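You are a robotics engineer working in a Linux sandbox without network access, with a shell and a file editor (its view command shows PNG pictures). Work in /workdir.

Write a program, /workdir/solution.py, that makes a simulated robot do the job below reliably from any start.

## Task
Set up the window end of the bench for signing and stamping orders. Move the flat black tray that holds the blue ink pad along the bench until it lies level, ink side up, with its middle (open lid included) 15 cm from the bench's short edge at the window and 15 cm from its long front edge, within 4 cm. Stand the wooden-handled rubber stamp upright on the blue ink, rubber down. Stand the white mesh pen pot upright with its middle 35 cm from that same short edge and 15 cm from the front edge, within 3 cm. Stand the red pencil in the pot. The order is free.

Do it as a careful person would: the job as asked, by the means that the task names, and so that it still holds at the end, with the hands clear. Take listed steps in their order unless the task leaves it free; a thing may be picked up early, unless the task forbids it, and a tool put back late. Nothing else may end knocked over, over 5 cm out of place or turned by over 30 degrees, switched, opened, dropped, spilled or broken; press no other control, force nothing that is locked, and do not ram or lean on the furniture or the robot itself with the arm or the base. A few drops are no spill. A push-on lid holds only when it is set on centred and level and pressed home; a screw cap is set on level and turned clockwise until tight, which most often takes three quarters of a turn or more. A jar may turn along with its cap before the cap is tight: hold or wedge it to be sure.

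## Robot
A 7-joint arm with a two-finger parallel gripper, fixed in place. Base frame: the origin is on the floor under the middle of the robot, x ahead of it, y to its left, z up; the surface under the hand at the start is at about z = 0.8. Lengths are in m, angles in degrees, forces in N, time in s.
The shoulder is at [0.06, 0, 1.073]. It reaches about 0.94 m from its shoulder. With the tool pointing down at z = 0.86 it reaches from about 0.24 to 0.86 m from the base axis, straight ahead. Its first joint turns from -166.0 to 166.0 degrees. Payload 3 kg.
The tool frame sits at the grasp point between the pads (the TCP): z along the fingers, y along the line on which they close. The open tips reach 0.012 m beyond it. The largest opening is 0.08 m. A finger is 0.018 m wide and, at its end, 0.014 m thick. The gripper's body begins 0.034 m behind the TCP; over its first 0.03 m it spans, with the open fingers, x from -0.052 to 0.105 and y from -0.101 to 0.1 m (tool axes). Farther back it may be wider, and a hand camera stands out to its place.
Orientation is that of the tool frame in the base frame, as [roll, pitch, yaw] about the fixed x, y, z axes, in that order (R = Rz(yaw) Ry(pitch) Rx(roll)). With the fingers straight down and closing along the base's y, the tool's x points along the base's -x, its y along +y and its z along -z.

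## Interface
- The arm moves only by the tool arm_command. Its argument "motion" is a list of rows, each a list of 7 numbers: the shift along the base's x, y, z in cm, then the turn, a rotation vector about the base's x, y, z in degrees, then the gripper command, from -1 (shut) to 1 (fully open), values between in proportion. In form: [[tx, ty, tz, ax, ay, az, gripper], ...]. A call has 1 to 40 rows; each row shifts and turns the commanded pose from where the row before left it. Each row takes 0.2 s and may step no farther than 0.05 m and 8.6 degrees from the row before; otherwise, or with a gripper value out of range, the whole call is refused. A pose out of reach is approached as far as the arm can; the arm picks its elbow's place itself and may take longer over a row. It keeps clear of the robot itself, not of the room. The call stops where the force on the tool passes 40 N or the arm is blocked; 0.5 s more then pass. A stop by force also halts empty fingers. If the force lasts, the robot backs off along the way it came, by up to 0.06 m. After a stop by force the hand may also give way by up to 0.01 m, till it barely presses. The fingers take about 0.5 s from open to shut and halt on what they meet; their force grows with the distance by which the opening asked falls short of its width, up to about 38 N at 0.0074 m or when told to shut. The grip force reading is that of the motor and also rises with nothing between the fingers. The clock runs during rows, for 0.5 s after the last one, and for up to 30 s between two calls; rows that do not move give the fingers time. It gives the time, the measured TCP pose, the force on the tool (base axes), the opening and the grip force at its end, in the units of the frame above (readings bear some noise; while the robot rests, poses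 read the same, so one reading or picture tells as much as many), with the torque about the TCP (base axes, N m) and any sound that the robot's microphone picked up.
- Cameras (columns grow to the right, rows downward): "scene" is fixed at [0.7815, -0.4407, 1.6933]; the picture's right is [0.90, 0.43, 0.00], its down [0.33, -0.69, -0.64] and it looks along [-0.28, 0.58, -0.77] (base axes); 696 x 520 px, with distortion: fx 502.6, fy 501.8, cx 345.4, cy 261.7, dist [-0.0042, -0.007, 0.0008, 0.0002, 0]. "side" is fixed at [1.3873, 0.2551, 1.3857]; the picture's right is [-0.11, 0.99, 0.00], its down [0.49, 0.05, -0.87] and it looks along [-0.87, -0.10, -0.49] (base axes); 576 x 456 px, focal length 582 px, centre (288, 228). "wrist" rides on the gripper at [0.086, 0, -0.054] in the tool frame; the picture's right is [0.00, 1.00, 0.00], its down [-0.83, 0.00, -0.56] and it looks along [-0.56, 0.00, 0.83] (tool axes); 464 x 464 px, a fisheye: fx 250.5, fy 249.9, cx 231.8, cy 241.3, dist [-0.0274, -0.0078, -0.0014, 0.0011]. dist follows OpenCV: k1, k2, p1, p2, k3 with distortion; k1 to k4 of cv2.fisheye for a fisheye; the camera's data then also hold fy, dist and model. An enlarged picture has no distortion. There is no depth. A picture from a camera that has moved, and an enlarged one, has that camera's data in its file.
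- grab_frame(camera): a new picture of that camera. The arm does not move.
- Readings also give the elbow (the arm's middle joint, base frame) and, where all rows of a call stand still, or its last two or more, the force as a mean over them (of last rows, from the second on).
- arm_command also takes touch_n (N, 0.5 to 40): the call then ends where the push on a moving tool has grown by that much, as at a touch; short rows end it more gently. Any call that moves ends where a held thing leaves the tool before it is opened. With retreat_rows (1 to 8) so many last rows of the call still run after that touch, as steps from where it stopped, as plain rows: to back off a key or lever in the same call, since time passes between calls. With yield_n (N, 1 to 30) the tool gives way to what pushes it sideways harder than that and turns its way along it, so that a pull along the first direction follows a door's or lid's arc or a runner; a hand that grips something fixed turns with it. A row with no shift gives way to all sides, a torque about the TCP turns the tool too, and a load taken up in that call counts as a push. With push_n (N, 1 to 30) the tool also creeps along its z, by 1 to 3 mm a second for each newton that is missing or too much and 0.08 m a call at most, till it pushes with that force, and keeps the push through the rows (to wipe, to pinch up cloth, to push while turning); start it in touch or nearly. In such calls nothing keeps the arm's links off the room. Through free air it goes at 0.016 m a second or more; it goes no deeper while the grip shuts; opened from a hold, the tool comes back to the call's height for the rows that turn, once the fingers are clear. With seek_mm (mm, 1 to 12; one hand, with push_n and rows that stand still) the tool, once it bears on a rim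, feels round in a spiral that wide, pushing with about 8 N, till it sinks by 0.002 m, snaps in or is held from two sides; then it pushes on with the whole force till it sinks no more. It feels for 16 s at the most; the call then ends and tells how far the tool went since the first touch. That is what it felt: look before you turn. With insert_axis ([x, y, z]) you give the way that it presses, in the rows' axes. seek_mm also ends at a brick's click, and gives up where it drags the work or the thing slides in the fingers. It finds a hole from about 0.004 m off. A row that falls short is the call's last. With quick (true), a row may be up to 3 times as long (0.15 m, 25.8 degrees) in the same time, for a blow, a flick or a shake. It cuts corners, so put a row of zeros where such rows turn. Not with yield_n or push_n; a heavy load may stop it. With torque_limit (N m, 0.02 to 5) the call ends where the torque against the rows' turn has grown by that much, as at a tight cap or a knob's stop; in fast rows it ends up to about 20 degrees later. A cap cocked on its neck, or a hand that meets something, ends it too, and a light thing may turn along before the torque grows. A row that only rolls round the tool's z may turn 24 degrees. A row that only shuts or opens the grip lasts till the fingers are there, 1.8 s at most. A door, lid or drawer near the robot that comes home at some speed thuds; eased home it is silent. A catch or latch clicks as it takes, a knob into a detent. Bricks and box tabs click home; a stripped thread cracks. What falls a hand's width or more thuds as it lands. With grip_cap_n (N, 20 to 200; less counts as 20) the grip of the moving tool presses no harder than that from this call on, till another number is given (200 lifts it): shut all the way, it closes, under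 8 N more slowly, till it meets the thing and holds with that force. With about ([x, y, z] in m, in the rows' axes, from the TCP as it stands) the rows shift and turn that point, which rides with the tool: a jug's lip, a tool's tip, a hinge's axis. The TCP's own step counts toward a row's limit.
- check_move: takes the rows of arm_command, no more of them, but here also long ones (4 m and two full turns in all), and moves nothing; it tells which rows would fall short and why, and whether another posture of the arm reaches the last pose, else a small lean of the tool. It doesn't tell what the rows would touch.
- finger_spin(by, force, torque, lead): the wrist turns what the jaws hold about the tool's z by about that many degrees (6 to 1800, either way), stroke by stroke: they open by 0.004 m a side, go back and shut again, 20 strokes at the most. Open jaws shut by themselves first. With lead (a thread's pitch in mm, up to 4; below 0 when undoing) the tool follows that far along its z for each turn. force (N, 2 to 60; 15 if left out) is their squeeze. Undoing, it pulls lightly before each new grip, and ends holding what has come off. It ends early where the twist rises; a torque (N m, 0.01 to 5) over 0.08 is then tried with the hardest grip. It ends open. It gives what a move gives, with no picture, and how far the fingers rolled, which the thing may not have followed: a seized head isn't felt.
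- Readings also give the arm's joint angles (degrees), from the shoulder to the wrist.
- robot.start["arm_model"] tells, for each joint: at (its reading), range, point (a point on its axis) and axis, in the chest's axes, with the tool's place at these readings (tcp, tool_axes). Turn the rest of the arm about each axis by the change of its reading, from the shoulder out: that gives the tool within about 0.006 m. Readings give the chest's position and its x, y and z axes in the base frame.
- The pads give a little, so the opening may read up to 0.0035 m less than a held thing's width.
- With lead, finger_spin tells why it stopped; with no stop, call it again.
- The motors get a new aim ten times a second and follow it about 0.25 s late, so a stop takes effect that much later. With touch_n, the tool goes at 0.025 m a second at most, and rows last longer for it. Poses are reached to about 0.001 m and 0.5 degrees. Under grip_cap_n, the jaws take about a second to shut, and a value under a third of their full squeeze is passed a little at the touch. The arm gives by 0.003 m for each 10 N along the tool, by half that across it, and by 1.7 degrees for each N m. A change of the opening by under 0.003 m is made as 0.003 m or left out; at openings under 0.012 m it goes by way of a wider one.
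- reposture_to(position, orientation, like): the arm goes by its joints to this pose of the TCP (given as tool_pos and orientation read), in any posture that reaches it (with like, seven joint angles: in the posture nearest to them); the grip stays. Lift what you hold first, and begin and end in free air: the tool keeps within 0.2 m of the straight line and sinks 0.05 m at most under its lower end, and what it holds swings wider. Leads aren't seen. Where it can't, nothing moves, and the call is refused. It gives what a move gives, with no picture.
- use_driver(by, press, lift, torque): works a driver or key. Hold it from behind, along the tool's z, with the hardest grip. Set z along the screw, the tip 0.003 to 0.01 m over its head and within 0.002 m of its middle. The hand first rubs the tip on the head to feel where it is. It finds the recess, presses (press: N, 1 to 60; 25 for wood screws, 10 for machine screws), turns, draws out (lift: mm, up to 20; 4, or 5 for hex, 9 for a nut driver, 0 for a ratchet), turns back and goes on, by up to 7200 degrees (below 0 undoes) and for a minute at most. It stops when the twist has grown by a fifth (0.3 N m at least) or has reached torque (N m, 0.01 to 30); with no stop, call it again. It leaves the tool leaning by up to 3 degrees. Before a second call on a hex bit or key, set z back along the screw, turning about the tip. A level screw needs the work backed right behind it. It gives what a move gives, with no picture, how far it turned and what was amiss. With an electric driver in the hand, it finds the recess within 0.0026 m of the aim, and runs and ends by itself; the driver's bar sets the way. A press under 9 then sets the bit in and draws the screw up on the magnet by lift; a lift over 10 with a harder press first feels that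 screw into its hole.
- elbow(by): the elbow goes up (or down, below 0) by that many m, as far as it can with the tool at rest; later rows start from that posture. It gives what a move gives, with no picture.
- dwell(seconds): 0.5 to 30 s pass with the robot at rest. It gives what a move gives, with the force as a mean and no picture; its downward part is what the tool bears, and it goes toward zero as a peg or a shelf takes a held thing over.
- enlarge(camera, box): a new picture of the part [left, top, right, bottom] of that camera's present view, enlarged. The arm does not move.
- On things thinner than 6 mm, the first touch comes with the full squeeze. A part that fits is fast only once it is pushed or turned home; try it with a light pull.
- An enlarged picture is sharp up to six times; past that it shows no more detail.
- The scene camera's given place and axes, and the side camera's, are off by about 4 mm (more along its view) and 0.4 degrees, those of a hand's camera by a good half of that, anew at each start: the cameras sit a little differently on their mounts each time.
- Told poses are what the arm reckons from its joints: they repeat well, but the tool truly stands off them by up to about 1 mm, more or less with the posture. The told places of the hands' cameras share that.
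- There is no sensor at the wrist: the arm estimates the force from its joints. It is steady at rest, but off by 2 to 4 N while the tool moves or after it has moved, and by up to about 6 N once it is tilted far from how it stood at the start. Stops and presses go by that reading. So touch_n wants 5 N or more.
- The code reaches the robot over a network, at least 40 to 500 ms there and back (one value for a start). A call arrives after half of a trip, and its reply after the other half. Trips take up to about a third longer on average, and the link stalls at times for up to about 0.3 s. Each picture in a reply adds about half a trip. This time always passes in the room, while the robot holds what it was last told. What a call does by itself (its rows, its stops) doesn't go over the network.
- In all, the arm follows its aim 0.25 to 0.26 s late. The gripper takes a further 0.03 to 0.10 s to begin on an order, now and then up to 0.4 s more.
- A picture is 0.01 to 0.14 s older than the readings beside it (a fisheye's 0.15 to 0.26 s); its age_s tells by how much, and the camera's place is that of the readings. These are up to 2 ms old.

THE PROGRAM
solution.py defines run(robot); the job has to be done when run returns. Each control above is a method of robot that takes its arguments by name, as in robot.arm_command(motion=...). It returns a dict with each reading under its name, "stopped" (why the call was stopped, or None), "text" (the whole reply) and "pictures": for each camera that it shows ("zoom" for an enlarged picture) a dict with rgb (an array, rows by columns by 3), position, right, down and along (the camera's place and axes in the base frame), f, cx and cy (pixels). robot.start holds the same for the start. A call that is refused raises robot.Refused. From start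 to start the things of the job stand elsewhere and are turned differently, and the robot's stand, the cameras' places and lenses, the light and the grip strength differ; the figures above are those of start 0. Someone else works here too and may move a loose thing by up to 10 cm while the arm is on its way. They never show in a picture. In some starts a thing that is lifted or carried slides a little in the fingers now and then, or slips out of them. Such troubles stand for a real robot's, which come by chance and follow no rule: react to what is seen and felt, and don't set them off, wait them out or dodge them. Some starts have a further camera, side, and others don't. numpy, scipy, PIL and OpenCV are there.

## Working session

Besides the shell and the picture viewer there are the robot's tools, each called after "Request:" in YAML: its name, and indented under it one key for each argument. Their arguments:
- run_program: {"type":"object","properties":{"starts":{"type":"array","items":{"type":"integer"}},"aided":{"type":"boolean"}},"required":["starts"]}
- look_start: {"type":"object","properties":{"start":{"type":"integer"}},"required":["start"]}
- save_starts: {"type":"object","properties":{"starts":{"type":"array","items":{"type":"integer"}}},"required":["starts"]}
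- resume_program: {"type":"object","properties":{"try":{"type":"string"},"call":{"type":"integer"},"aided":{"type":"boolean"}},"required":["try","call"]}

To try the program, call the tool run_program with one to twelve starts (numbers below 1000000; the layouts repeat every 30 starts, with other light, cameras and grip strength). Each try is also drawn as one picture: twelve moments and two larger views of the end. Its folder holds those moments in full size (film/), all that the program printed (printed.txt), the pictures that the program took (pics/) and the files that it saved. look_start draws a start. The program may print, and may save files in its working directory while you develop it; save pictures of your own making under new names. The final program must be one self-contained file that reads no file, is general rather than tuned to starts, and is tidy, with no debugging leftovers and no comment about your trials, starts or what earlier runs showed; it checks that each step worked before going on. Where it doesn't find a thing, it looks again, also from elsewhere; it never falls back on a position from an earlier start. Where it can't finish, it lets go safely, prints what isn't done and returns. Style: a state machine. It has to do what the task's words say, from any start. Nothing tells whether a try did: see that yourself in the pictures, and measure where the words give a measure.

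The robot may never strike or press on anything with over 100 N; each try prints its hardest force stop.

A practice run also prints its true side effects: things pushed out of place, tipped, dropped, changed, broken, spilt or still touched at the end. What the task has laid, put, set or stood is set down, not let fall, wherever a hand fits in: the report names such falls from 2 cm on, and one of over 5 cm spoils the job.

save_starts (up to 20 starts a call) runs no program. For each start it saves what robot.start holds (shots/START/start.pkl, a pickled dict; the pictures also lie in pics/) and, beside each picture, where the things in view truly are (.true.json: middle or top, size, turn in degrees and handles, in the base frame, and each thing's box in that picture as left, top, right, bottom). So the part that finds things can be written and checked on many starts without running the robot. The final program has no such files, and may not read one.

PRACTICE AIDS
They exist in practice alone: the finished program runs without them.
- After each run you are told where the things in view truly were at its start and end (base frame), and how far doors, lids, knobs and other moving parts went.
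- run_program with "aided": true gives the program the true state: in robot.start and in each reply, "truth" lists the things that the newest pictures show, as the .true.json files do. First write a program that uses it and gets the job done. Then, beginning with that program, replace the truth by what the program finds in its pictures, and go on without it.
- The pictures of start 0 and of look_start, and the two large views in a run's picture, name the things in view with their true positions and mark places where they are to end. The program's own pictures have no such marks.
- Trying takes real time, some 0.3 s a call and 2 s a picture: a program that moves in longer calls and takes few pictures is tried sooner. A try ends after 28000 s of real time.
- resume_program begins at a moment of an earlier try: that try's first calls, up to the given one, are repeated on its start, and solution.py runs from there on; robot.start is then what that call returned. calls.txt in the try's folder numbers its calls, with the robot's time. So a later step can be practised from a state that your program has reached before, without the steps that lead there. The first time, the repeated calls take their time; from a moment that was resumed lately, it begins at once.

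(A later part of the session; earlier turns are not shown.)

Request:
run_program:
  starts: [160,161,162,163,164,165,166,167,168,169]

```text
start 160: the program ran to its end; ended at 290 s after 217 calls; force stops 0; side effects: none; picture: runs/060_start160/film.png
truly, at the start (base frame, m): ink pad middle [0.466, 0.187, 0.808], turned 80.0 degrees; bench left end top [0.29, 0.488, 0.8], turned -45.0 degrees; rubber stamp middle [0.496, 0.429, 0.839], turned 2.0 degrees; ink pad top [0.502, 0.181, 0.814], turned 80.0 degrees; pen pot middle [0.743, 0.088, 0.849], turned 137.0 degrees; pencil middle [0.69, -0.045, 0.804], turned -101.0 degrees
truly, at the end (base frame, m): ink pad middle [0.222, 0.531, 0.808], turned 0.0 degrees; bench left end top [0.29, 0.488, 0.8], turned -45.0 degrees; rubber stamp middle [0.221, 0.496, 0.853], turned 0.0 degrees; ink pad top [0.222, 0.495, 0.814], turned 0.0 degrees; pen pot middle [0.364, 0.389, 0.849], turned 135.0 degrees; pencil middle [0.359, 0.404, 0.875], turned -63.0 degrees; measuring jug middle [0.403, 0.757, 0.872], turned 155.0 degrees; wooden clapper middle [0.552, 0.721, 0.822], turned 48.0 degrees
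truly, parts that move: water mist bottle trigger turns from 0 (shut) to 20 (open) degrees: -0 at the start, -0 to -0 on the way, -0 at the end; steam burst button slides from 0 (shut) to 5 (open) mm: -0 at the start, -0 to -0 on the way, -0 at the end
approach (tray): it has moved
Done.

start 161: the program ran to its end; ended at 413 s after 284 calls; force stops 0; side effects: none; picture: runs/060_start161/film.png
truly, at the start (base frame, m): ink pad middle [0.625, 0.151, 0.808], turned 58.0 degrees; bench left end top [0.36, 0.559, 0.8], turned -45.0 degrees; rubber stamp middle [0.468, 0.248, 0.839], turned -120.0 degrees; ink pad top [0.655, 0.132, 0.814], turned 58.0 degrees; pen pot middle [0.765, 0.006, 0.849], turned -149.0 degrees; pencil middle [0.873, 0.06, 0.804], turned 143.0 degrees
truly, at the end (base frame, m): ink pad middle [0.295, 0.599, 0.808], turned -135.0 degrees; bench left end top [0.36, 0.559, 0.8], turned -45.0 degrees; rubber stamp middle [0.272, 0.627, 0.853], turned -135.0 degrees; ink pad top [0.27, 0.624, 0.814], turned -135.0 degrees; pen pot middle [0.435, 0.461, 0.849], turned -154.0 degrees; pencil middle [0.428, 0.474, 0.874], turned -64.0 degrees; measuring jug middle [0.473, 0.828, 0.872], turned 155.0 degrees; wooden clapper middle [0.622, 0.792, 0.822], turned 48.0 degrees
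truly, parts that move: water mist bottle trigger turns from 0 (shut) to 20 (open) degrees: -0 at the start, -0 to -0 on the way, -0 at the end
approach (pencil): it has moved
carry (pencil): stopped in row 8: the held thing left the tool; the commanded pose is now the measured one
approach (pencil): it has moved
approach (pencil): it has moved
Done.

start 162: the program ran to its end; ended at 229 s after 166 calls; force stops 0; side effects: none; picture: runs/060_start162/film.png
truly, at the start (base frame, m): ink pad middle [0.571, 0.297, 0.808], turned 55.0 degrees; bench left end top [0.36, 0.488, 0.8], turned -45.0 degrees; rubber stamp middle [0.44, 0.26, 0.839], turned -90.0 degrees; ink pad top [0.601, 0.276, 0.814], turned 55.0 degrees; pen pot middle [0.655, 0.047, 0.849], turned 6.0 degrees; pencil middle [0.804, -0.01, 0.804], turned 94.0 degrees
truly, at the end (base frame, m): ink pad middle [0.289, 0.526, 0.808], turned 75.0 degrees; bench left end top [0.36, 0.488, 0.8], turned -45.0 degrees; rubber stamp middle [0.325, 0.513, 0.853], turned -111.0 degrees; ink pad top [0.323, 0.516, 0.814], turned 75.0 degrees; pen pot middle [0.433, 0.383, 0.849], turned 7.0 degrees; pencil middle [0.422, 0.396, 0.876], turned 121.0 degrees; measuring jug middle [0.473, 0.757, 0.872], turned 155.0 degrees; wooden clapper middle [0.622, 0.721, 0.822], turned 48.0 degrees
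truly, parts that move: water mist bottle trigger turns from 0 (shut) to 20 (open) degrees: -0 at the start, -0 to -0 on the way, -0 at the end
Done.

start 163: the program ran to its end; ended at 298 s after 185 calls; force stops 0; side effects: none; picture: runs/060_start163/film.png
truly, at the start (base frame, m): ink pad middle [0.501, 0.275, 0.808], turned 154.0 degrees; bench left end top [0.325, 0.594, 0.8], turned -45.0 degrees; rubber stamp middle [0.46, 0.438, 0.839], turned 174.0 degrees; ink pad top [0.517, 0.308, 0.814], turned 154.0 degrees; pen pot middle [0.702, 0.292, 0.849], turned 132.0 degrees; pencil middle [0.943, 0.013, 0.804], turned 76.0 degrees
truly, at the end (base frame, m): ink pad middle [0.249, 0.633, 0.808], turned 165.0 degrees; bench left end top [0.325, 0.594, 0.8], turned -45.0 degrees; rubber stamp middle [0.256, 0.668, 0.853], turned 165.0 degrees; ink pad top [0.259, 0.668, 0.814], turned 165.0 degrees; pen pot middle [0.391, 0.493, 0.849], turned 135.0 degrees; pencil middle [0.401, 0.482, 0.875], turned 140.0 degrees; measuring jug middle [0.438, 0.863, 0.872], turned 155.0 degrees; wooden clapper middle [0.587, 0.827, 0.822], turned 48.0 degrees
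truly, parts that move: water mist bottle trigger turns from 0 (shut) to 20 (open) degrees: -0 at the start, -0 to -0 on the way, -0 at the end
Done.

start 164: the program ran to its end; ended at 310 s after 219 calls; force stops 0; side effects: none; picture: runs/060_start164/film.png
truly, at the start (base frame, m): ink pad middle [0.518, 0.18, 0.808], turned 21.0 degrees; bench left end top [0.325, 0.523, 0.8], turned -45.0 degrees; rubber stamp middle [0.525, 0.457, 0.839], turned 146.0 degrees; ink pad top [0.532, 0.147, 0.814], turned 21.0 degrees; pen pot middle [0.758, 0.047, 0.849], turned -22.0 degrees; pencil middle [0.792, -0.055, 0.804], turned -152.0 degrees
truly, at the end (base frame, m): ink pad middle [0.256, 0.565, 0.808], turned -45.0 degrees; bench left end top [0.325, 0.523, 0.8], turned -45.0 degrees; rubber stamp middle [0.233, 0.54, 0.853], turned -46.0 degrees; ink pad top [0.231, 0.539, 0.814], turned -45.0 degrees; pen pot middle [0.393, 0.421, 0.849], turned -26.0 degrees; pencil middle [0.38, 0.429, 0.875], turned -40.0 degrees; measuring jug middle [0.438, 0.792, 0.872], turned 155.0 degrees; wooden clapper middle [0.587, 0.757, 0.822], turned 48.0 degrees
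truly, parts that move: water mist bottle trigger turns from 0 (shut) to 20 (open) degrees: -0 at the start, -0 to -0 on the way, -0 at the end
Done.

start 165: the program ran to its end; ended at 402 s after 226 calls; force stops 0; side effects: none; picture: runs/060_start165/film.png
truly, at the start (base frame, m): ink pad middle [0.586, 0.174, 0.808], turned -45.0 degrees; bench left end top [0.361, 0.559, 0.8], turned -45.0 degrees; rubber stamp middle [0.511, 0.409, 0.839], turned -104.0 degrees; ink pad top [0.561, 0.149, 0.814], turned -45.0 degrees; pen pot middle [0.866, 0.016, 0.849], turned 47.0 degrees; pencil middle [0.817, -0.047, 0.804], turned -33.0 degrees
truly, at the end (base frame, m): ink pad middle [0.296, 0.592, 0.808], turned -45.0 degrees; bench left end top [0.361, 0.559, 0.8], turned -45.0 degrees; rubber stamp middle [0.271, 0.564, 0.853], turned -44.0 degrees; ink pad top [0.27, 0.567, 0.814], turned -45.0 degrees; pen pot middle [0.435, 0.451, 0.849], turned 45.0 degrees; pencil middle [0.426, 0.463, 0.875], turned -44.0 degrees; measuring jug middle [0.474, 0.827, 0.872], turned 155.0 degrees; wooden clapper middle [0.622, 0.792, 0.822], turned 48.0 degrees
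truly, parts that move: water mist bottle trigger turns from 0 (shut) to 20 (open) degrees: -0 at the start, -0 to -0 on the way, -0 at the end
approach (tray): it has moved
Done.

start 166: the program ran to its end; ended at 239 s after 180 calls; force stops 0; side effects: none; picture: runs/060_start166/film.png
truly, at the start (base frame, m): ink pad middle [0.585, 0.235, 0.808], turned -36.0 degrees; bench left end top [0.325, 0.523, 0.8], turned -45.0 degrees; rubber stamp middle [0.456, 0.544, 0.839], turned -78.0 degrees; ink pad top [0.564, 0.205, 0.814], turned -36.0 degrees; pen pot middle [0.665, 0.124, 0.849], turned 34.0 degrees; pencil middle [0.777, 0.006, 0.804], turned -36.0 degrees
truly, at the end (base frame, m): ink pad middle [0.261, 0.564, 0.808], turned 75.0 degrees; bench left end top [0.325, 0.523, 0.8], turned -45.0 degrees; rubber stamp middle [0.299, 0.553, 0.853], turned -107.0 degrees; ink pad top [0.296, 0.555, 0.814], turned 75.0 degrees; pen pot middle [0.401, 0.419, 0.849], turned 33.0 degrees; pencil middle [0.387, 0.427, 0.875], turned -25.0 degrees; measuring jug middle [0.438, 0.792, 0.872], turned 155.0 degrees; wooden clapper middle [0.587, 0.757, 0.822], turned 48.0 degrees
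truly, parts that move: water mist bottle trigger turns from 0 (shut) to 20 (open) degrees: -0 at the start, -0 to -0 on the way, -0 at the end
approach (pencil): it has moved
carry (pencil): stopped in row 16: the held thing left the tool; the commanded pose is now the measured one
Done.

start 167: the program ran to its end; ended at 376 s after 243 calls; force stops 0; side effects: none; picture: runs/060_start167/film.png
truly, at the start (base frame, m): ink pad middle [0.616, 0.076, 0.808], turned -53.0 degrees; bench left end top [0.325, 0.523, 0.8], turned -45.0 degrees; rubber stamp middle [0.51, 0.175, 0.839], turned 89.0 degrees; ink pad top [0.587, 0.054, 0.814], turned -53.0 degrees; pen pot middle [0.707, 0.184, 0.849], turned -45.0 degrees; pencil middle [0.914, 0.042, 0.804], turned -50.0 degrees
truly, at the end (base frame, m): ink pad middle [0.257, 0.563, 0.808], turned -60.0 degrees; bench left end top [0.325, 0.523, 0.8], turned -45.0 degrees; rubber stamp middle [0.225, 0.544, 0.853], turned 120.0 degrees; ink pad top [0.226, 0.545, 0.814], turned -60.0 degrees; pen pot middle [0.393, 0.432, 0.849], turned -44.0 degrees; pencil middle [0.378, 0.435, 0.875], turned -18.0 degrees; measuring jug middle [0.438, 0.792, 0.872], turned 155.0 degrees; wooden clapper middle [0.587, 0.757, 0.822], turned 48.0 degrees
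truly, parts that move: water mist bottle trigger turns from 0 (shut) to 20 (open) degrees: -0 at the start, -0 to -0 on the way, -0 at the end
carry (stamp): stopped in row 4: the held thing left the tool; the commanded pose is now the measured one
carry (pot): it has slipped out of the fingers
Done.

start 168: the program ran to its end; ended at 320 s after 215 calls; force stops 0; side effects: none; picture: runs/060_start168/film.png
truly, at the start (base frame, m): ink pad middle [0.45, 0.296, 0.808], turned -3.0 degrees; bench left end top [0.29, 0.559, 0.8], turned -45.0 degrees; rubber stamp middle [0.494, 0.544, 0.839], turned 139.0 degrees; ink pad top [0.449, 0.26, 0.814], turned -3.0 degrees; pen pot middle [0.588, 0.184, 0.849], turned 78.0 degrees; pencil middle [0.689, 0.057, 0.804], turned 98.0 degrees
truly, at the end (base frame, m): ink pad middle [0.227, 0.599, 0.808], turned 75.0 degrees; bench left end top [0.29, 0.559, 0.8], turned -45.0 degrees; rubber stamp middle [0.264, 0.589, 0.853], turned -104.0 degrees; ink pad top [0.262, 0.59, 0.814], turned 75.0 degrees; pen pot middle [0.368, 0.457, 0.849], turned 63.0 degrees; pencil middle [0.357, 0.469, 0.876], turned 126.0 degrees; measuring jug middle [0.403, 0.827, 0.872], turned 155.0 degrees; wooden clapper middle [0.552, 0.792, 0.822], turned 48.0 degrees
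truly, parts that move: water mist bottle trigger turns from 0 (shut) to 20 (open) degrees: -0 at the start, -0 to -0 on the way, -0 at the end
approach (tray): it is not under the hand
carry (pot): stopped in row 5: the held thing left the tool; the commanded pose is now the measured one
Done.

start 169: the program ran to its end; ended at 257 s after 179 calls; force stops 0; side effects: none; picture: runs/060_start169/film.png
truly, at the start (base frame, m): ink pad middle [0.493, 0.278, 0.808], turned -125.0 degrees; bench left end top [0.29, 0.488, 0.8], turned -45.0 degrees; rubber stamp middle [0.429, 0.446, 0.839], turned -57.0 degrees; ink pad top [0.463, 0.299, 0.814], turned -125.0 degrees; pen pot middle [0.634, -0.02, 0.849], turned 124.0 degrees; pencil middle [0.838, -0.125, 0.804], turned 139.0 degrees
truly, at the end (base frame, m): ink pad middle [0.217, 0.532, 0.808], turned -90.0 degrees; bench left end top [0.29, 0.488, 0.8], turned -45.0 degrees; rubber stamp middle [0.182, 0.532, 0.853], turned 90.0 degrees; ink pad top [0.181, 0.532, 0.814], turned -90.0 degrees; pen pot middle [0.361, 0.39, 0.849], turned 120.0 degrees; pencil middle [0.346, 0.398, 0.876], turned 144.0 degrees; measuring jug middle [0.403, 0.757, 0.872], turned 155.0 degrees; wooden clapper middle [0.551, 0.721, 0.822], turned 48.0 degrees
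truly, parts that move: water mist bottle trigger turns from 0 (shut) to 20 (open) degrees: -0 at the start, -0 to -0 on the way, -0 at the end; spray button slides from 0 (shut) to 5 (open) mm: -0 at the start, -0 to -0 on the way, -0 at the end; steam burst button slides from 0 (shut) to 5 (open) mm: -0 at the start, -0 to -0 on the way, -0 at the end
Done.
```

Request:
run_program:
  starts: [170,171,172,173,174,175,176,177,178,179]

```text
start 170: the program ran to its end; ended at 282 s after 187 calls; force stops 0; side effects: none; picture: runs/061_start170/film.png
truly, at the start (base frame, m): ink pad middle [0.523, 0.115, 0.808], turned 46.0 degrees; bench left end top [0.29, 0.488, 0.8], turned -45.0 degrees; rubber stamp middle [0.371, 0.277, 0.839], turned 138.0 degrees; ink pad top [0.549, 0.09, 0.814], turned 46.0 degrees; pen pot middle [0.788, -0.014, 0.849], turned 45.0 degrees; pencil middle [0.672, 0.155, 0.804], turned 157.0 degrees
truly, at the end (base frame, m): ink pad middle [0.227, 0.531, 0.808], turned 75.0 degrees; bench left end top [0.29, 0.488, 0.8], turned -45.0 degrees; rubber stamp middle [0.265, 0.528, 0.853], turned -110.0 degrees; ink pad top [0.261, 0.522, 0.814], turned 75.0 degrees; pen pot middle [0.366, 0.389, 0.849], turned 51.0 degrees; pencil middle [0.352, 0.398, 0.876], turned 139.0 degrees; measuring jug middle [0.403, 0.757, 0.872], turned 155.0 degrees; wooden clapper middle [0.552, 0.721, 0.822], turned 48.0 degrees
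truly, parts that move: water mist bottle trigger turns from 0 (shut) to 20 (open) degrees: -0 at the start, -0 to -0 on the way, -0 at the end
approach (pot): it has moved
Done.

start 171: the program ran to its end; ended at 323 s after 197 calls; force stops 0; side effects: none; picture: runs/061_start171/film.png
truly, at the start (base frame, m): ink pad middle [0.43, 0.198, 0.808], turned -69.0 degrees; bench left end top [0.29, 0.488, 0.8], turned -45.0 degrees; rubber stamp middle [0.478, 0.481, 0.839], turned -85.0 degrees; ink pad top [0.396, 0.185, 0.814], turned -69.0 degrees; pen pot middle [0.573, 0.044, 0.849], turned -49.0 degrees; pencil middle [0.735, 0.016, 0.804], turned 23.0 degrees
truly, at the end (base frame, m): ink pad middle [0.217, 0.531, 0.808], turned -90.0 degrees; bench left end top [0.29, 0.488, 0.8], turned -45.0 degrees; rubber stamp middle [0.179, 0.532, 0.853], turned 89.0 degrees; ink pad top [0.181, 0.531, 0.814], turned -90.0 degrees; pen pot middle [0.357, 0.391, 0.849], turned -46.0 degrees; pencil middle [0.347, 0.404, 0.876], turned 136.0 degrees; measuring jug middle [0.403, 0.757, 0.872], turned 155.0 degrees; wooden clapper middle [0.552, 0.721, 0.822], turned 48.0 degrees
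truly, parts that move: water mist bottle trigger turns from 0 (shut) to 20 (open) degrees: -0 at the start, -0 to -0 on the way, -0 at the end
approach (tray): it is not under the hand
Done.

start 172: the program ran to its end; ended at 363 s after 224 calls; force stops 0; side effects: none; picture: runs/061_start172/film.png
truly, at the start (base frame, m): ink pad middle [0.509, 0.297, 0.808], turned -45.0 degrees; bench left end top [0.29, 0.559, 0.8], turned -45.0 degrees; rubber stamp middle [0.26, 0.475, 0.839], turned -79.0 degrees; ink pad top [0.483, 0.272, 0.814], turned -45.0 degrees; pen pot middle [0.623, 0.062, 0.849], turned -175.0 degrees; pencil middle [0.867, -0.002, 0.804], turned 132.0 degrees
truly, at the end (base frame, m): ink pad middle [0.22, 0.601, 0.808], turned -45.0 degrees; bench left end top [0.29, 0.559, 0.8], turned -45.0 degrees; rubber stamp middle [0.192, 0.575, 0.853], turned -46.0 degrees; ink pad top [0.194, 0.576, 0.814], turned -45.0 degrees; pen pot middle [0.358, 0.456, 0.849], turned -169.0 degrees; pencil middle [0.347, 0.466, 0.876], turned 134.0 degrees; measuring jug middle [0.403, 0.827, 0.872], turned 155.0 degrees; wooden clapper middle [0.551, 0.792, 0.822], turned 48.0 degrees
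truly, parts that move: water mist bottle trigger turns from 0 (shut) to 20 (open) degrees: -0 at the start, -0 to -0 on the way, -0 at the end
approach (pencil): it has moved
Done.

start 173: the program ran to its end; ended at 264 s after 178 calls; force stops 0; side effects: none; picture: runs/061_start173/film.png
truly, at the start (base frame, m): ink pad middle [0.509, 0.205, 0.808], turned 125.0 degrees; bench left end top [0.325, 0.523, 0.8], turned -45.0 degrees; rubber stamp middle [0.658, 0.308, 0.839], turned 132.0 degrees; ink pad top [0.539, 0.226, 0.814], turned 125.0 degrees; pen pot middle [0.658, 0.032, 0.849], turned -45.0 degrees; pencil middle [0.798, -0.048, 0.804], turned -60.0 degrees
truly, at the end (base frame, m): ink pad middle [0.256, 0.562, 0.808], turned 120.0 degrees; bench left end top [0.325, 0.523, 0.8], turned -45.0 degrees; rubber stamp middle [0.288, 0.579, 0.853], turned 119.0 degrees; ink pad top [0.287, 0.58, 0.814], turned 120.0 degrees; pen pot middle [0.393, 0.42, 0.849], turned -46.0 degrees; pencil middle [0.387, 0.434, 0.875], turned -63.0 degrees; measuring jug middle [0.438, 0.792, 0.872], turned 155.0 degrees; wooden clapper middle [0.587, 0.757, 0.822], turned 48.0 degrees
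truly, parts that move: water mist bottle trigger turns from 0 (shut) to 20 (open) degrees: -0 at the start, -0 to -0 on the way, -0 at the end
Done.

start 174: the program ran to its end; ended at 308 s after 232 calls; force stops 0; side effects: none; picture: runs/061_start174/film.png
truly, at the start (base frame, m): ink pad middle [0.579, 0.227, 0.808], turned 127.0 degrees; bench left end top [0.361, 0.559, 0.8], turned -45.0 degrees; rubber stamp middle [0.428, 0.569, 0.839], turned 11.0 degrees; ink pad top [0.608, 0.249, 0.814], turned 127.0 degrees; pen pot middle [0.724, 0.041, 0.849], turned -66.0 degrees; pencil middle [0.916, -0.034, 0.804], turned 33.0 degrees
truly, at the end (base frame, m): ink pad middle [0.295, 0.602, 0.808], turned 165.0 degrees; bench left end top [0.361, 0.559, 0.8], turned -45.0 degrees; rubber stamp middle [0.307, 0.635, 0.853], turned -13.0 degrees; ink pad top [0.305, 0.637, 0.814], turned 165.0 degrees; pen pot middle [0.434, 0.46, 0.849], turned -69.0 degrees; pencil middle [0.446, 0.451, 0.875], turned 137.0 degrees; measuring jug middle [0.474, 0.827, 0.872], turned 155.0 degrees; wooden clapper middle [0.622, 0.792, 0.822], turned 48.0 degrees
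truly, parts that move: water mist bottle trigger turns from 0 (shut) to 20 (open) degrees: -0 at the start, -0 to -0 on the way, -0 at the end
approach (tray): it is not under the hand
grasp (stamp): stopped in row 3: the held thing left the tool; the commanded pose is now the measured one
carry (pencil): stopped in row 6: the held thing left the tool; the commanded pose is now the measured one
place (pencil): it has slipped out of the fingers
Done.

start 175: the program ran to its end; ended at 324 s after 236 calls; force stops 1, the hardest at 40 N; side effects: none; picture: runs/061_start175/film.png
truly, at the start (base frame, m): ink pad middle [0.521, 0.255, 0.808], turned 77.0 degrees; bench left end top [0.396, 0.523, 0.8], turned -45.0 degrees; rubber stamp middle [0.573, 0.42, 0.839], turned -164.0 degrees; ink pad top [0.556, 0.247, 0.814], turned 77.0 degrees; pen pot middle [0.645, 0.094, 0.849], turned -112.0 degrees; pencil middle [0.881, 0.006, 0.804], turned -70.0 degrees
truly, at the end (base frame, m): ink pad middle [0.324, 0.562, 0.808], turned 90.0 degrees; bench left end top [0.396, 0.523, 0.8], turned -45.0 degrees; rubber stamp middle [0.36, 0.565, 0.853], turned -90.0 degrees; ink pad top [0.36, 0.563, 0.814], turned 90.0 degrees; pen pot middle [0.465, 0.419, 0.849], turned -110.0 degrees; pencil middle [0.455, 0.431, 0.875], turned -44.0 degrees; measuring jug middle [0.509, 0.792, 0.872], turned 155.0 degrees; wooden clapper middle [0.657, 0.757, 0.822], turned 48.0 degrees
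truly, parts that move: water mist bottle trigger turns from 0 (shut) to 20 (open) degrees: -0 at the start, -0 to -0 on the way, -0 at the end
approach (tray): it is not under the hand
grasp (pencil): stopped in row 2: the held thing left the tool; the commanded pose is now the measured one
Done.

start 176: the program ran to its end; ended at 261 s after 171 calls; force stops 0; side effects: none; picture: runs/061_start176/film.png
truly, at the start (base frame, m): ink pad middle [0.49, 0.235, 0.808], turned 71.0 degrees; bench left end top [0.361, 0.488, 0.8], turned -45.0 degrees; rubber stamp middle [0.466, 0.438, 0.839], turned 165.0 degrees; ink pad top [0.524, 0.224, 0.814], turned 71.0 degrees; pen pot middle [0.672, 0.1, 0.849], turned -7.0 degrees; pencil middle [0.861, -0.18, 0.804], turned 180.0 degrees
truly, at the end (base frame, m): ink pad middle [0.288, 0.525, 0.808], turned 75.0 degrees; bench left end top [0.361, 0.488, 0.8], turned -45.0 degrees; rubber stamp middle [0.326, 0.518, 0.853], turned -105.0 degrees; ink pad top [0.323, 0.515, 0.814], turned 75.0 degrees; pen pot middle [0.43, 0.383, 0.849], turned -2.0 degrees; pencil middle [0.445, 0.375, 0.876], turned -32.0 degrees; measuring jug middle [0.474, 0.757, 0.872], turned 155.0 degrees; wooden clapper middle [0.622, 0.721, 0.822], turned 48.0 degrees
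truly, parts that move: water mist bottle trigger turns from 0 (shut) to 20 (open) degrees: -0 at the start, -0 to -0 on the way, -0 at the end
Done.

start 177: the program ran to its end; ended at 385 s after 247 calls; force stops 0; side effects: none; picture: runs/061_start177/film.png
truly, at the start (base frame, m): ink pad middle [0.439, 0.286, 0.808], turned 72.0 degrees; bench left end top [0.29, 0.559, 0.8], turned -45.0 degrees; rubber stamp middle [0.467, 0.66, 0.839], turned 122.0 degrees; ink pad top [0.473, 0.274, 0.814], turned 72.0 degrees; pen pot middle [0.649, 0.034, 0.849], turned 154.0 degrees; pencil middle [0.81, -0.066, 0.804], turned 156.0 degrees
truly, at the end (base frame, m): ink pad middle [0.216, 0.599, 0.808], turned 75.0 degrees; bench left end top [0.29, 0.559, 0.8], turned -45.0 degrees; rubber stamp middle [0.256, 0.592, 0.853], turned 75.0 degrees; ink pad top [0.25, 0.59, 0.814], turned 75.0 degrees; pen pot middle [0.361, 0.455, 0.849], turned 158.0 degrees; pencil middle [0.349, 0.466, 0.876], turned 138.0 degrees; measuring jug middle [0.403, 0.827, 0.872], turned 155.0 degrees; wooden clapper middle [0.552, 0.792, 0.822], turned 48.0 degrees
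truly, parts that move: water mist bottle trigger turns from 0 (shut) to 20 (open) degrees: -0 at the start, -0 to -0 on the way, -0 at the end
grasp (stamp): stopped in row 3: the held thing left the tool; the commanded pose is now the measured one
grasp (pencil): stopped in row 2: the held thing left the tool; the commanded pose is now the measured one
carry (pencil): stopped in row 9: the held thing left the tool; the commanded pose is now the measured one
Done.

start 178: the program ran to its end; ended at 952 s after 548 calls; force stops 0; side effects: none; picture: runs/061_start178/film.png
truly, at the start (base frame, m): ink pad middle [0.487, 0.166, 0.808], turned 52.0 degrees; bench left end top [0.255, 0.523, 0.8], turned -45.0 degrees; rubber stamp middle [0.338, 0.611, 0.839], turned -173.0 degrees; ink pad top [0.516, 0.144, 0.814], turned 52.0 degrees; pen pot middle [0.636, 0.184, 0.849], turned -45.0 degrees; pencil middle [0.709, 0.049, 0.804], turned -11.0 degrees; measuring jug middle [0.368, 0.792, 0.872], turned 155.0 degrees
truly, at the end (base frame, m): ink pad middle [0.188, 0.558, 0.808], turned 60.0 degrees; bench left end top [0.255, 0.523, 0.8], turned -45.0 degrees; rubber stamp middle [0.222, 0.539, 0.853], turned -121.0 degrees; ink pad top [0.219, 0.54, 0.814], turned 60.0 degrees; pen pot middle [0.33, 0.417, 0.849], turned -45.0 degrees; pencil middle [0.315, 0.421, 0.876], turned 162.0 degrees; measuring jug middle [0.368, 0.792, 0.872], turned 155.0 degrees; wooden clapper middle [0.516, 0.757, 0.822], turned 48.0 degrees
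truly, parts that move: water mist bottle trigger turns from 0 (shut) to 20 (open) degrees: -0 at the start, -0 to -0 on the way, -0 at the end
carry (pencil): stopped in row 6: the held thing left the tool; the commanded pose is now the measured one
grasp (pencil): stopped in row 2: the held thing left the tool; the commanded pose is now the measured one
approach (pencil): it has moved
Done.

start 179: the program ran to its end; ended at 281 s after 173 calls; force stops 0; side effects: none; picture: runs/061_start179/film.png
truly, at the start (base frame, m): ink pad middle [0.537, 0.291, 0.808], turned 41.0 degrees; bench left end top [0.254, 0.523, 0.8], turned -45.0 degrees; rubber stamp middle [0.374, 0.387, 0.839], turned 155.0 degrees; ink pad top [0.56, 0.263, 0.814], turned 41.0 degrees; pen pot middle [0.808, 0.033, 0.849], turned 9.0 degrees; pencil middle [0.686, 0.055, 0.804], turned -120.0 degrees
truly, at the end (base frame, m): ink pad middle [0.185, 0.564, 0.808], turned 45.0 degrees; bench left end top [0.254, 0.523, 0.8], turned -45.0 degrees; rubber stamp middle [0.212, 0.542, 0.853], turned -138.0 degrees; ink pad top [0.21, 0.539, 0.814], turned 45.0 degrees; pen pot middle [0.326, 0.425, 0.849], turned 11.0 degrees; pencil middle [0.313, 0.432, 0.875], turned -41.0 degrees; measuring jug middle [0.367, 0.792, 0.872], turned 155.0 degrees; wooden clapper middle [0.516, 0.757, 0.822], turned 48.0 degrees
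truly, parts that move: water mist bottle trigger turns from 0 (shut) to 20 (open) degrees: -0 at the start, -0 to -0 on the way, -0 at the end
Done.
```

```bash
cd /workdir && md5sum solution.py dev/final_v4.py && wc -l solution.py && ls && ls -d */061* 2>/dev/null; ls -d */* | tail -30
```

```text
9f49fa6088760b31a7d4631b4de05709  solution.py
9f49fa6088760b31a7d4631b4de05709  dev/final_v4.py
1713 solution.py
dev
m1.png
pics
runs
shots
solution.py
start0
runs/061_start170
runs/061_start171
runs/061_start172
runs/061_start173
runs/061_start174
runs/061_start175
runs/061_start176
runs/061_start177
runs/061_start178
runs/061_start179
runs/061_start171
runs/061_start172
runs/061_start173
runs/061_start174
runs/061_start175
runs/061_start176
runs/061_start177
runs/061_start178
runs/061_start179
shots/0
shots/1
shots/10
shots/11
shots/12
shots/13
shots/14
shots/15
shots/16
shots/17
shots/18
shots/19
shots/2
shots/3
shots/4
shots/5
shots/6
shots/7
shots/8
shots/9
start0/pics
```

```bash
cd /workdir/runs && ls 061_start178 061_start175 && echo ---178 && cat 061_start178/printed.txt && echo ---175 && cat 061_start175/printed.txt && echo && wc -l 061_start178/calls.txt 061_start175/calls.txt
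```

```text
061_start175:
calls.txt
film
film.png
pics
printed.txt
solution.py

061_start178:
calls.txt
film
film.png
pics
printed.txt
solution.py
---178
carry (pencil): stopped in row 6: the held thing left the tool; the commanded pose is now the measured one
grasp (pencil): stopped in row 2: the held thing left the tool; the commanded pose is now the measured one
approach (pencil): it has moved
Done.
---175
approach (tray): it is not under the hand
grasp (pencil): stopped in row 2: the held thing left the tool; the commanded pose is now the measured one
Done.

  548 061_start178/calls.txt
  236 061_start175/calls.txt
  784 total
```

```bash
cd /workdir/runs && cut -c1-170 061_start178/calls.txt | awk 'NR%4==1' | head -150
```

```text
1 1.0 s arm_command
5 9.7 s dwell
9 15.1 s grab_frame
13 22.1 s arm_command
17 27.5 s arm_command
21 37.8 s dwell
25 43.3 s grab_frame
29 52.6 s arm_command
33 58.7 s dwell
37 68.0 s arm_command
41 73.6 s dwell
45 81.2 s arm_command
49 86.1 s dwell
53 91.7 s grab_frame
57 99.0 s arm_command
61 104.5 s arm_command
65 110.3 s arm_command
69 118.6 s arm_command
73 122.8 s grab_frame
77 128.3 s arm_command
81 136.1 s arm_command
85 142.2 s dwell
89 148.8 s arm_command
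93 153.9 s grab_frame
97 164.4 s dwell
101 169.6 s arm_command
105 174.9 s dwell
109 181.9 s arm_command
113 186.1 s grab_frame
117 194.2 s arm_command
121 201.8 s arm_command
125 208.1 s dwell
129 215.6 s dwell
133 225.2 s arm_command
137 230.5 s dwell
141 239.1 s arm_command
145 243.4 s arm_command
149 248.6 s arm_command
153 254.9 s dwell
157 263.8 s dwell
161 274.9 s arm_command
165 280.0 s dwell
169 288.5 s arm_command
173 292.9 s arm_command
177 297.6 s dwell
181 304.4 s arm_command
185 309.8 s grab_frame
189 318.9 s grab_frame
193 331.1 s dwell
197 335.4 s grab_frame
201 345.2 s dwell
205 349.6 s dwell
209 353.4 s grab_frame
213 361.9 s arm_command
217 366.9 s arm_command
221 382.1 s arm_command
225 386.7 s grab_frame
229 391.9 s arm_command
233 400.6 s grab_frame
237 405.0 s grab_frame
241 410.9 s arm_command
245 418.1 s arm_command
249 427.2 s arm_command
253 438.6 s arm_command
257 443.8 s arm_command
261 451.4 s arm_command
265 457.3 s arm_command
269 461.8 s arm_command
273 468.2 s arm_command
277 474.3 s dwell
281 483.6 s dwell
285 494.7 s arm_command
289 500.0 s dwell
293 508.7 s arm_command
297 513.2 s arm_command
301 518.0 s dwell
305 524.6 s arm_command
309 530.1 s grab_frame
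313 539.3 s grab_frame
317 551.8 s dwell
321 556.0 s grab_frame
325 565.6 s dwell
329 570.0 s dwell
333 573.8 s grab_frame
337 582.2 s arm_command
341 587.2 s arm_command
345 602.4 s arm_command
349 606.9 s grab_frame
353 612.3 s arm_command
357 620.8 s grab_frame
361 625.6 s grab_frame
365 631.5 s arm_command
369 638.6 s arm_command
373 647.9 s arm_command
377 659.3 s arm_command
381 665.0 s arm_command
385 672.2 s arm_command
389 678.2 s arm_command
393 682.6 s arm_command
397 689.3 s arm_command
401 695.6 s dwell
405 705.0 s dwell
409 716.0 s arm_command
413 721.3 s dwell
417 729.9 s arm_command
421 734.3 s arm_command
425 739.1 s dwell
429 745.5 s arm_command
433 750.9 s grab_frame
437 760.0 s grab_frame
441 772.1 s dwell
445 776.4 s grab_frame
449 786.0 s dwell
453 791.5 s arm_command
457 796.1 s grab_frame
461 805.1 s grab_frame
465 811.8 s dwell
469 816.3 s arm_command
473 823.8 s arm_command
477 828.3 s grab_frame
481 833.5 s arm_command
485 842.1 s grab_frame
489 846.5 s grab_frame
493 852.5 s arm_command
497 859.4 s arm_command
501 864.8 s arm_command
505 871.2 s arm_command
509 876.4 s arm_command
513 884.1 s arm_command
517 890.4 s arm_command
521 896.0 s arm_command
525 902.3 s dwell
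529 908.1 s grab_frame
533 920.0 s arm_command
537 930.0 s arm_command
541 937.2 s arm_command
545 945.5 s grab_frame
```

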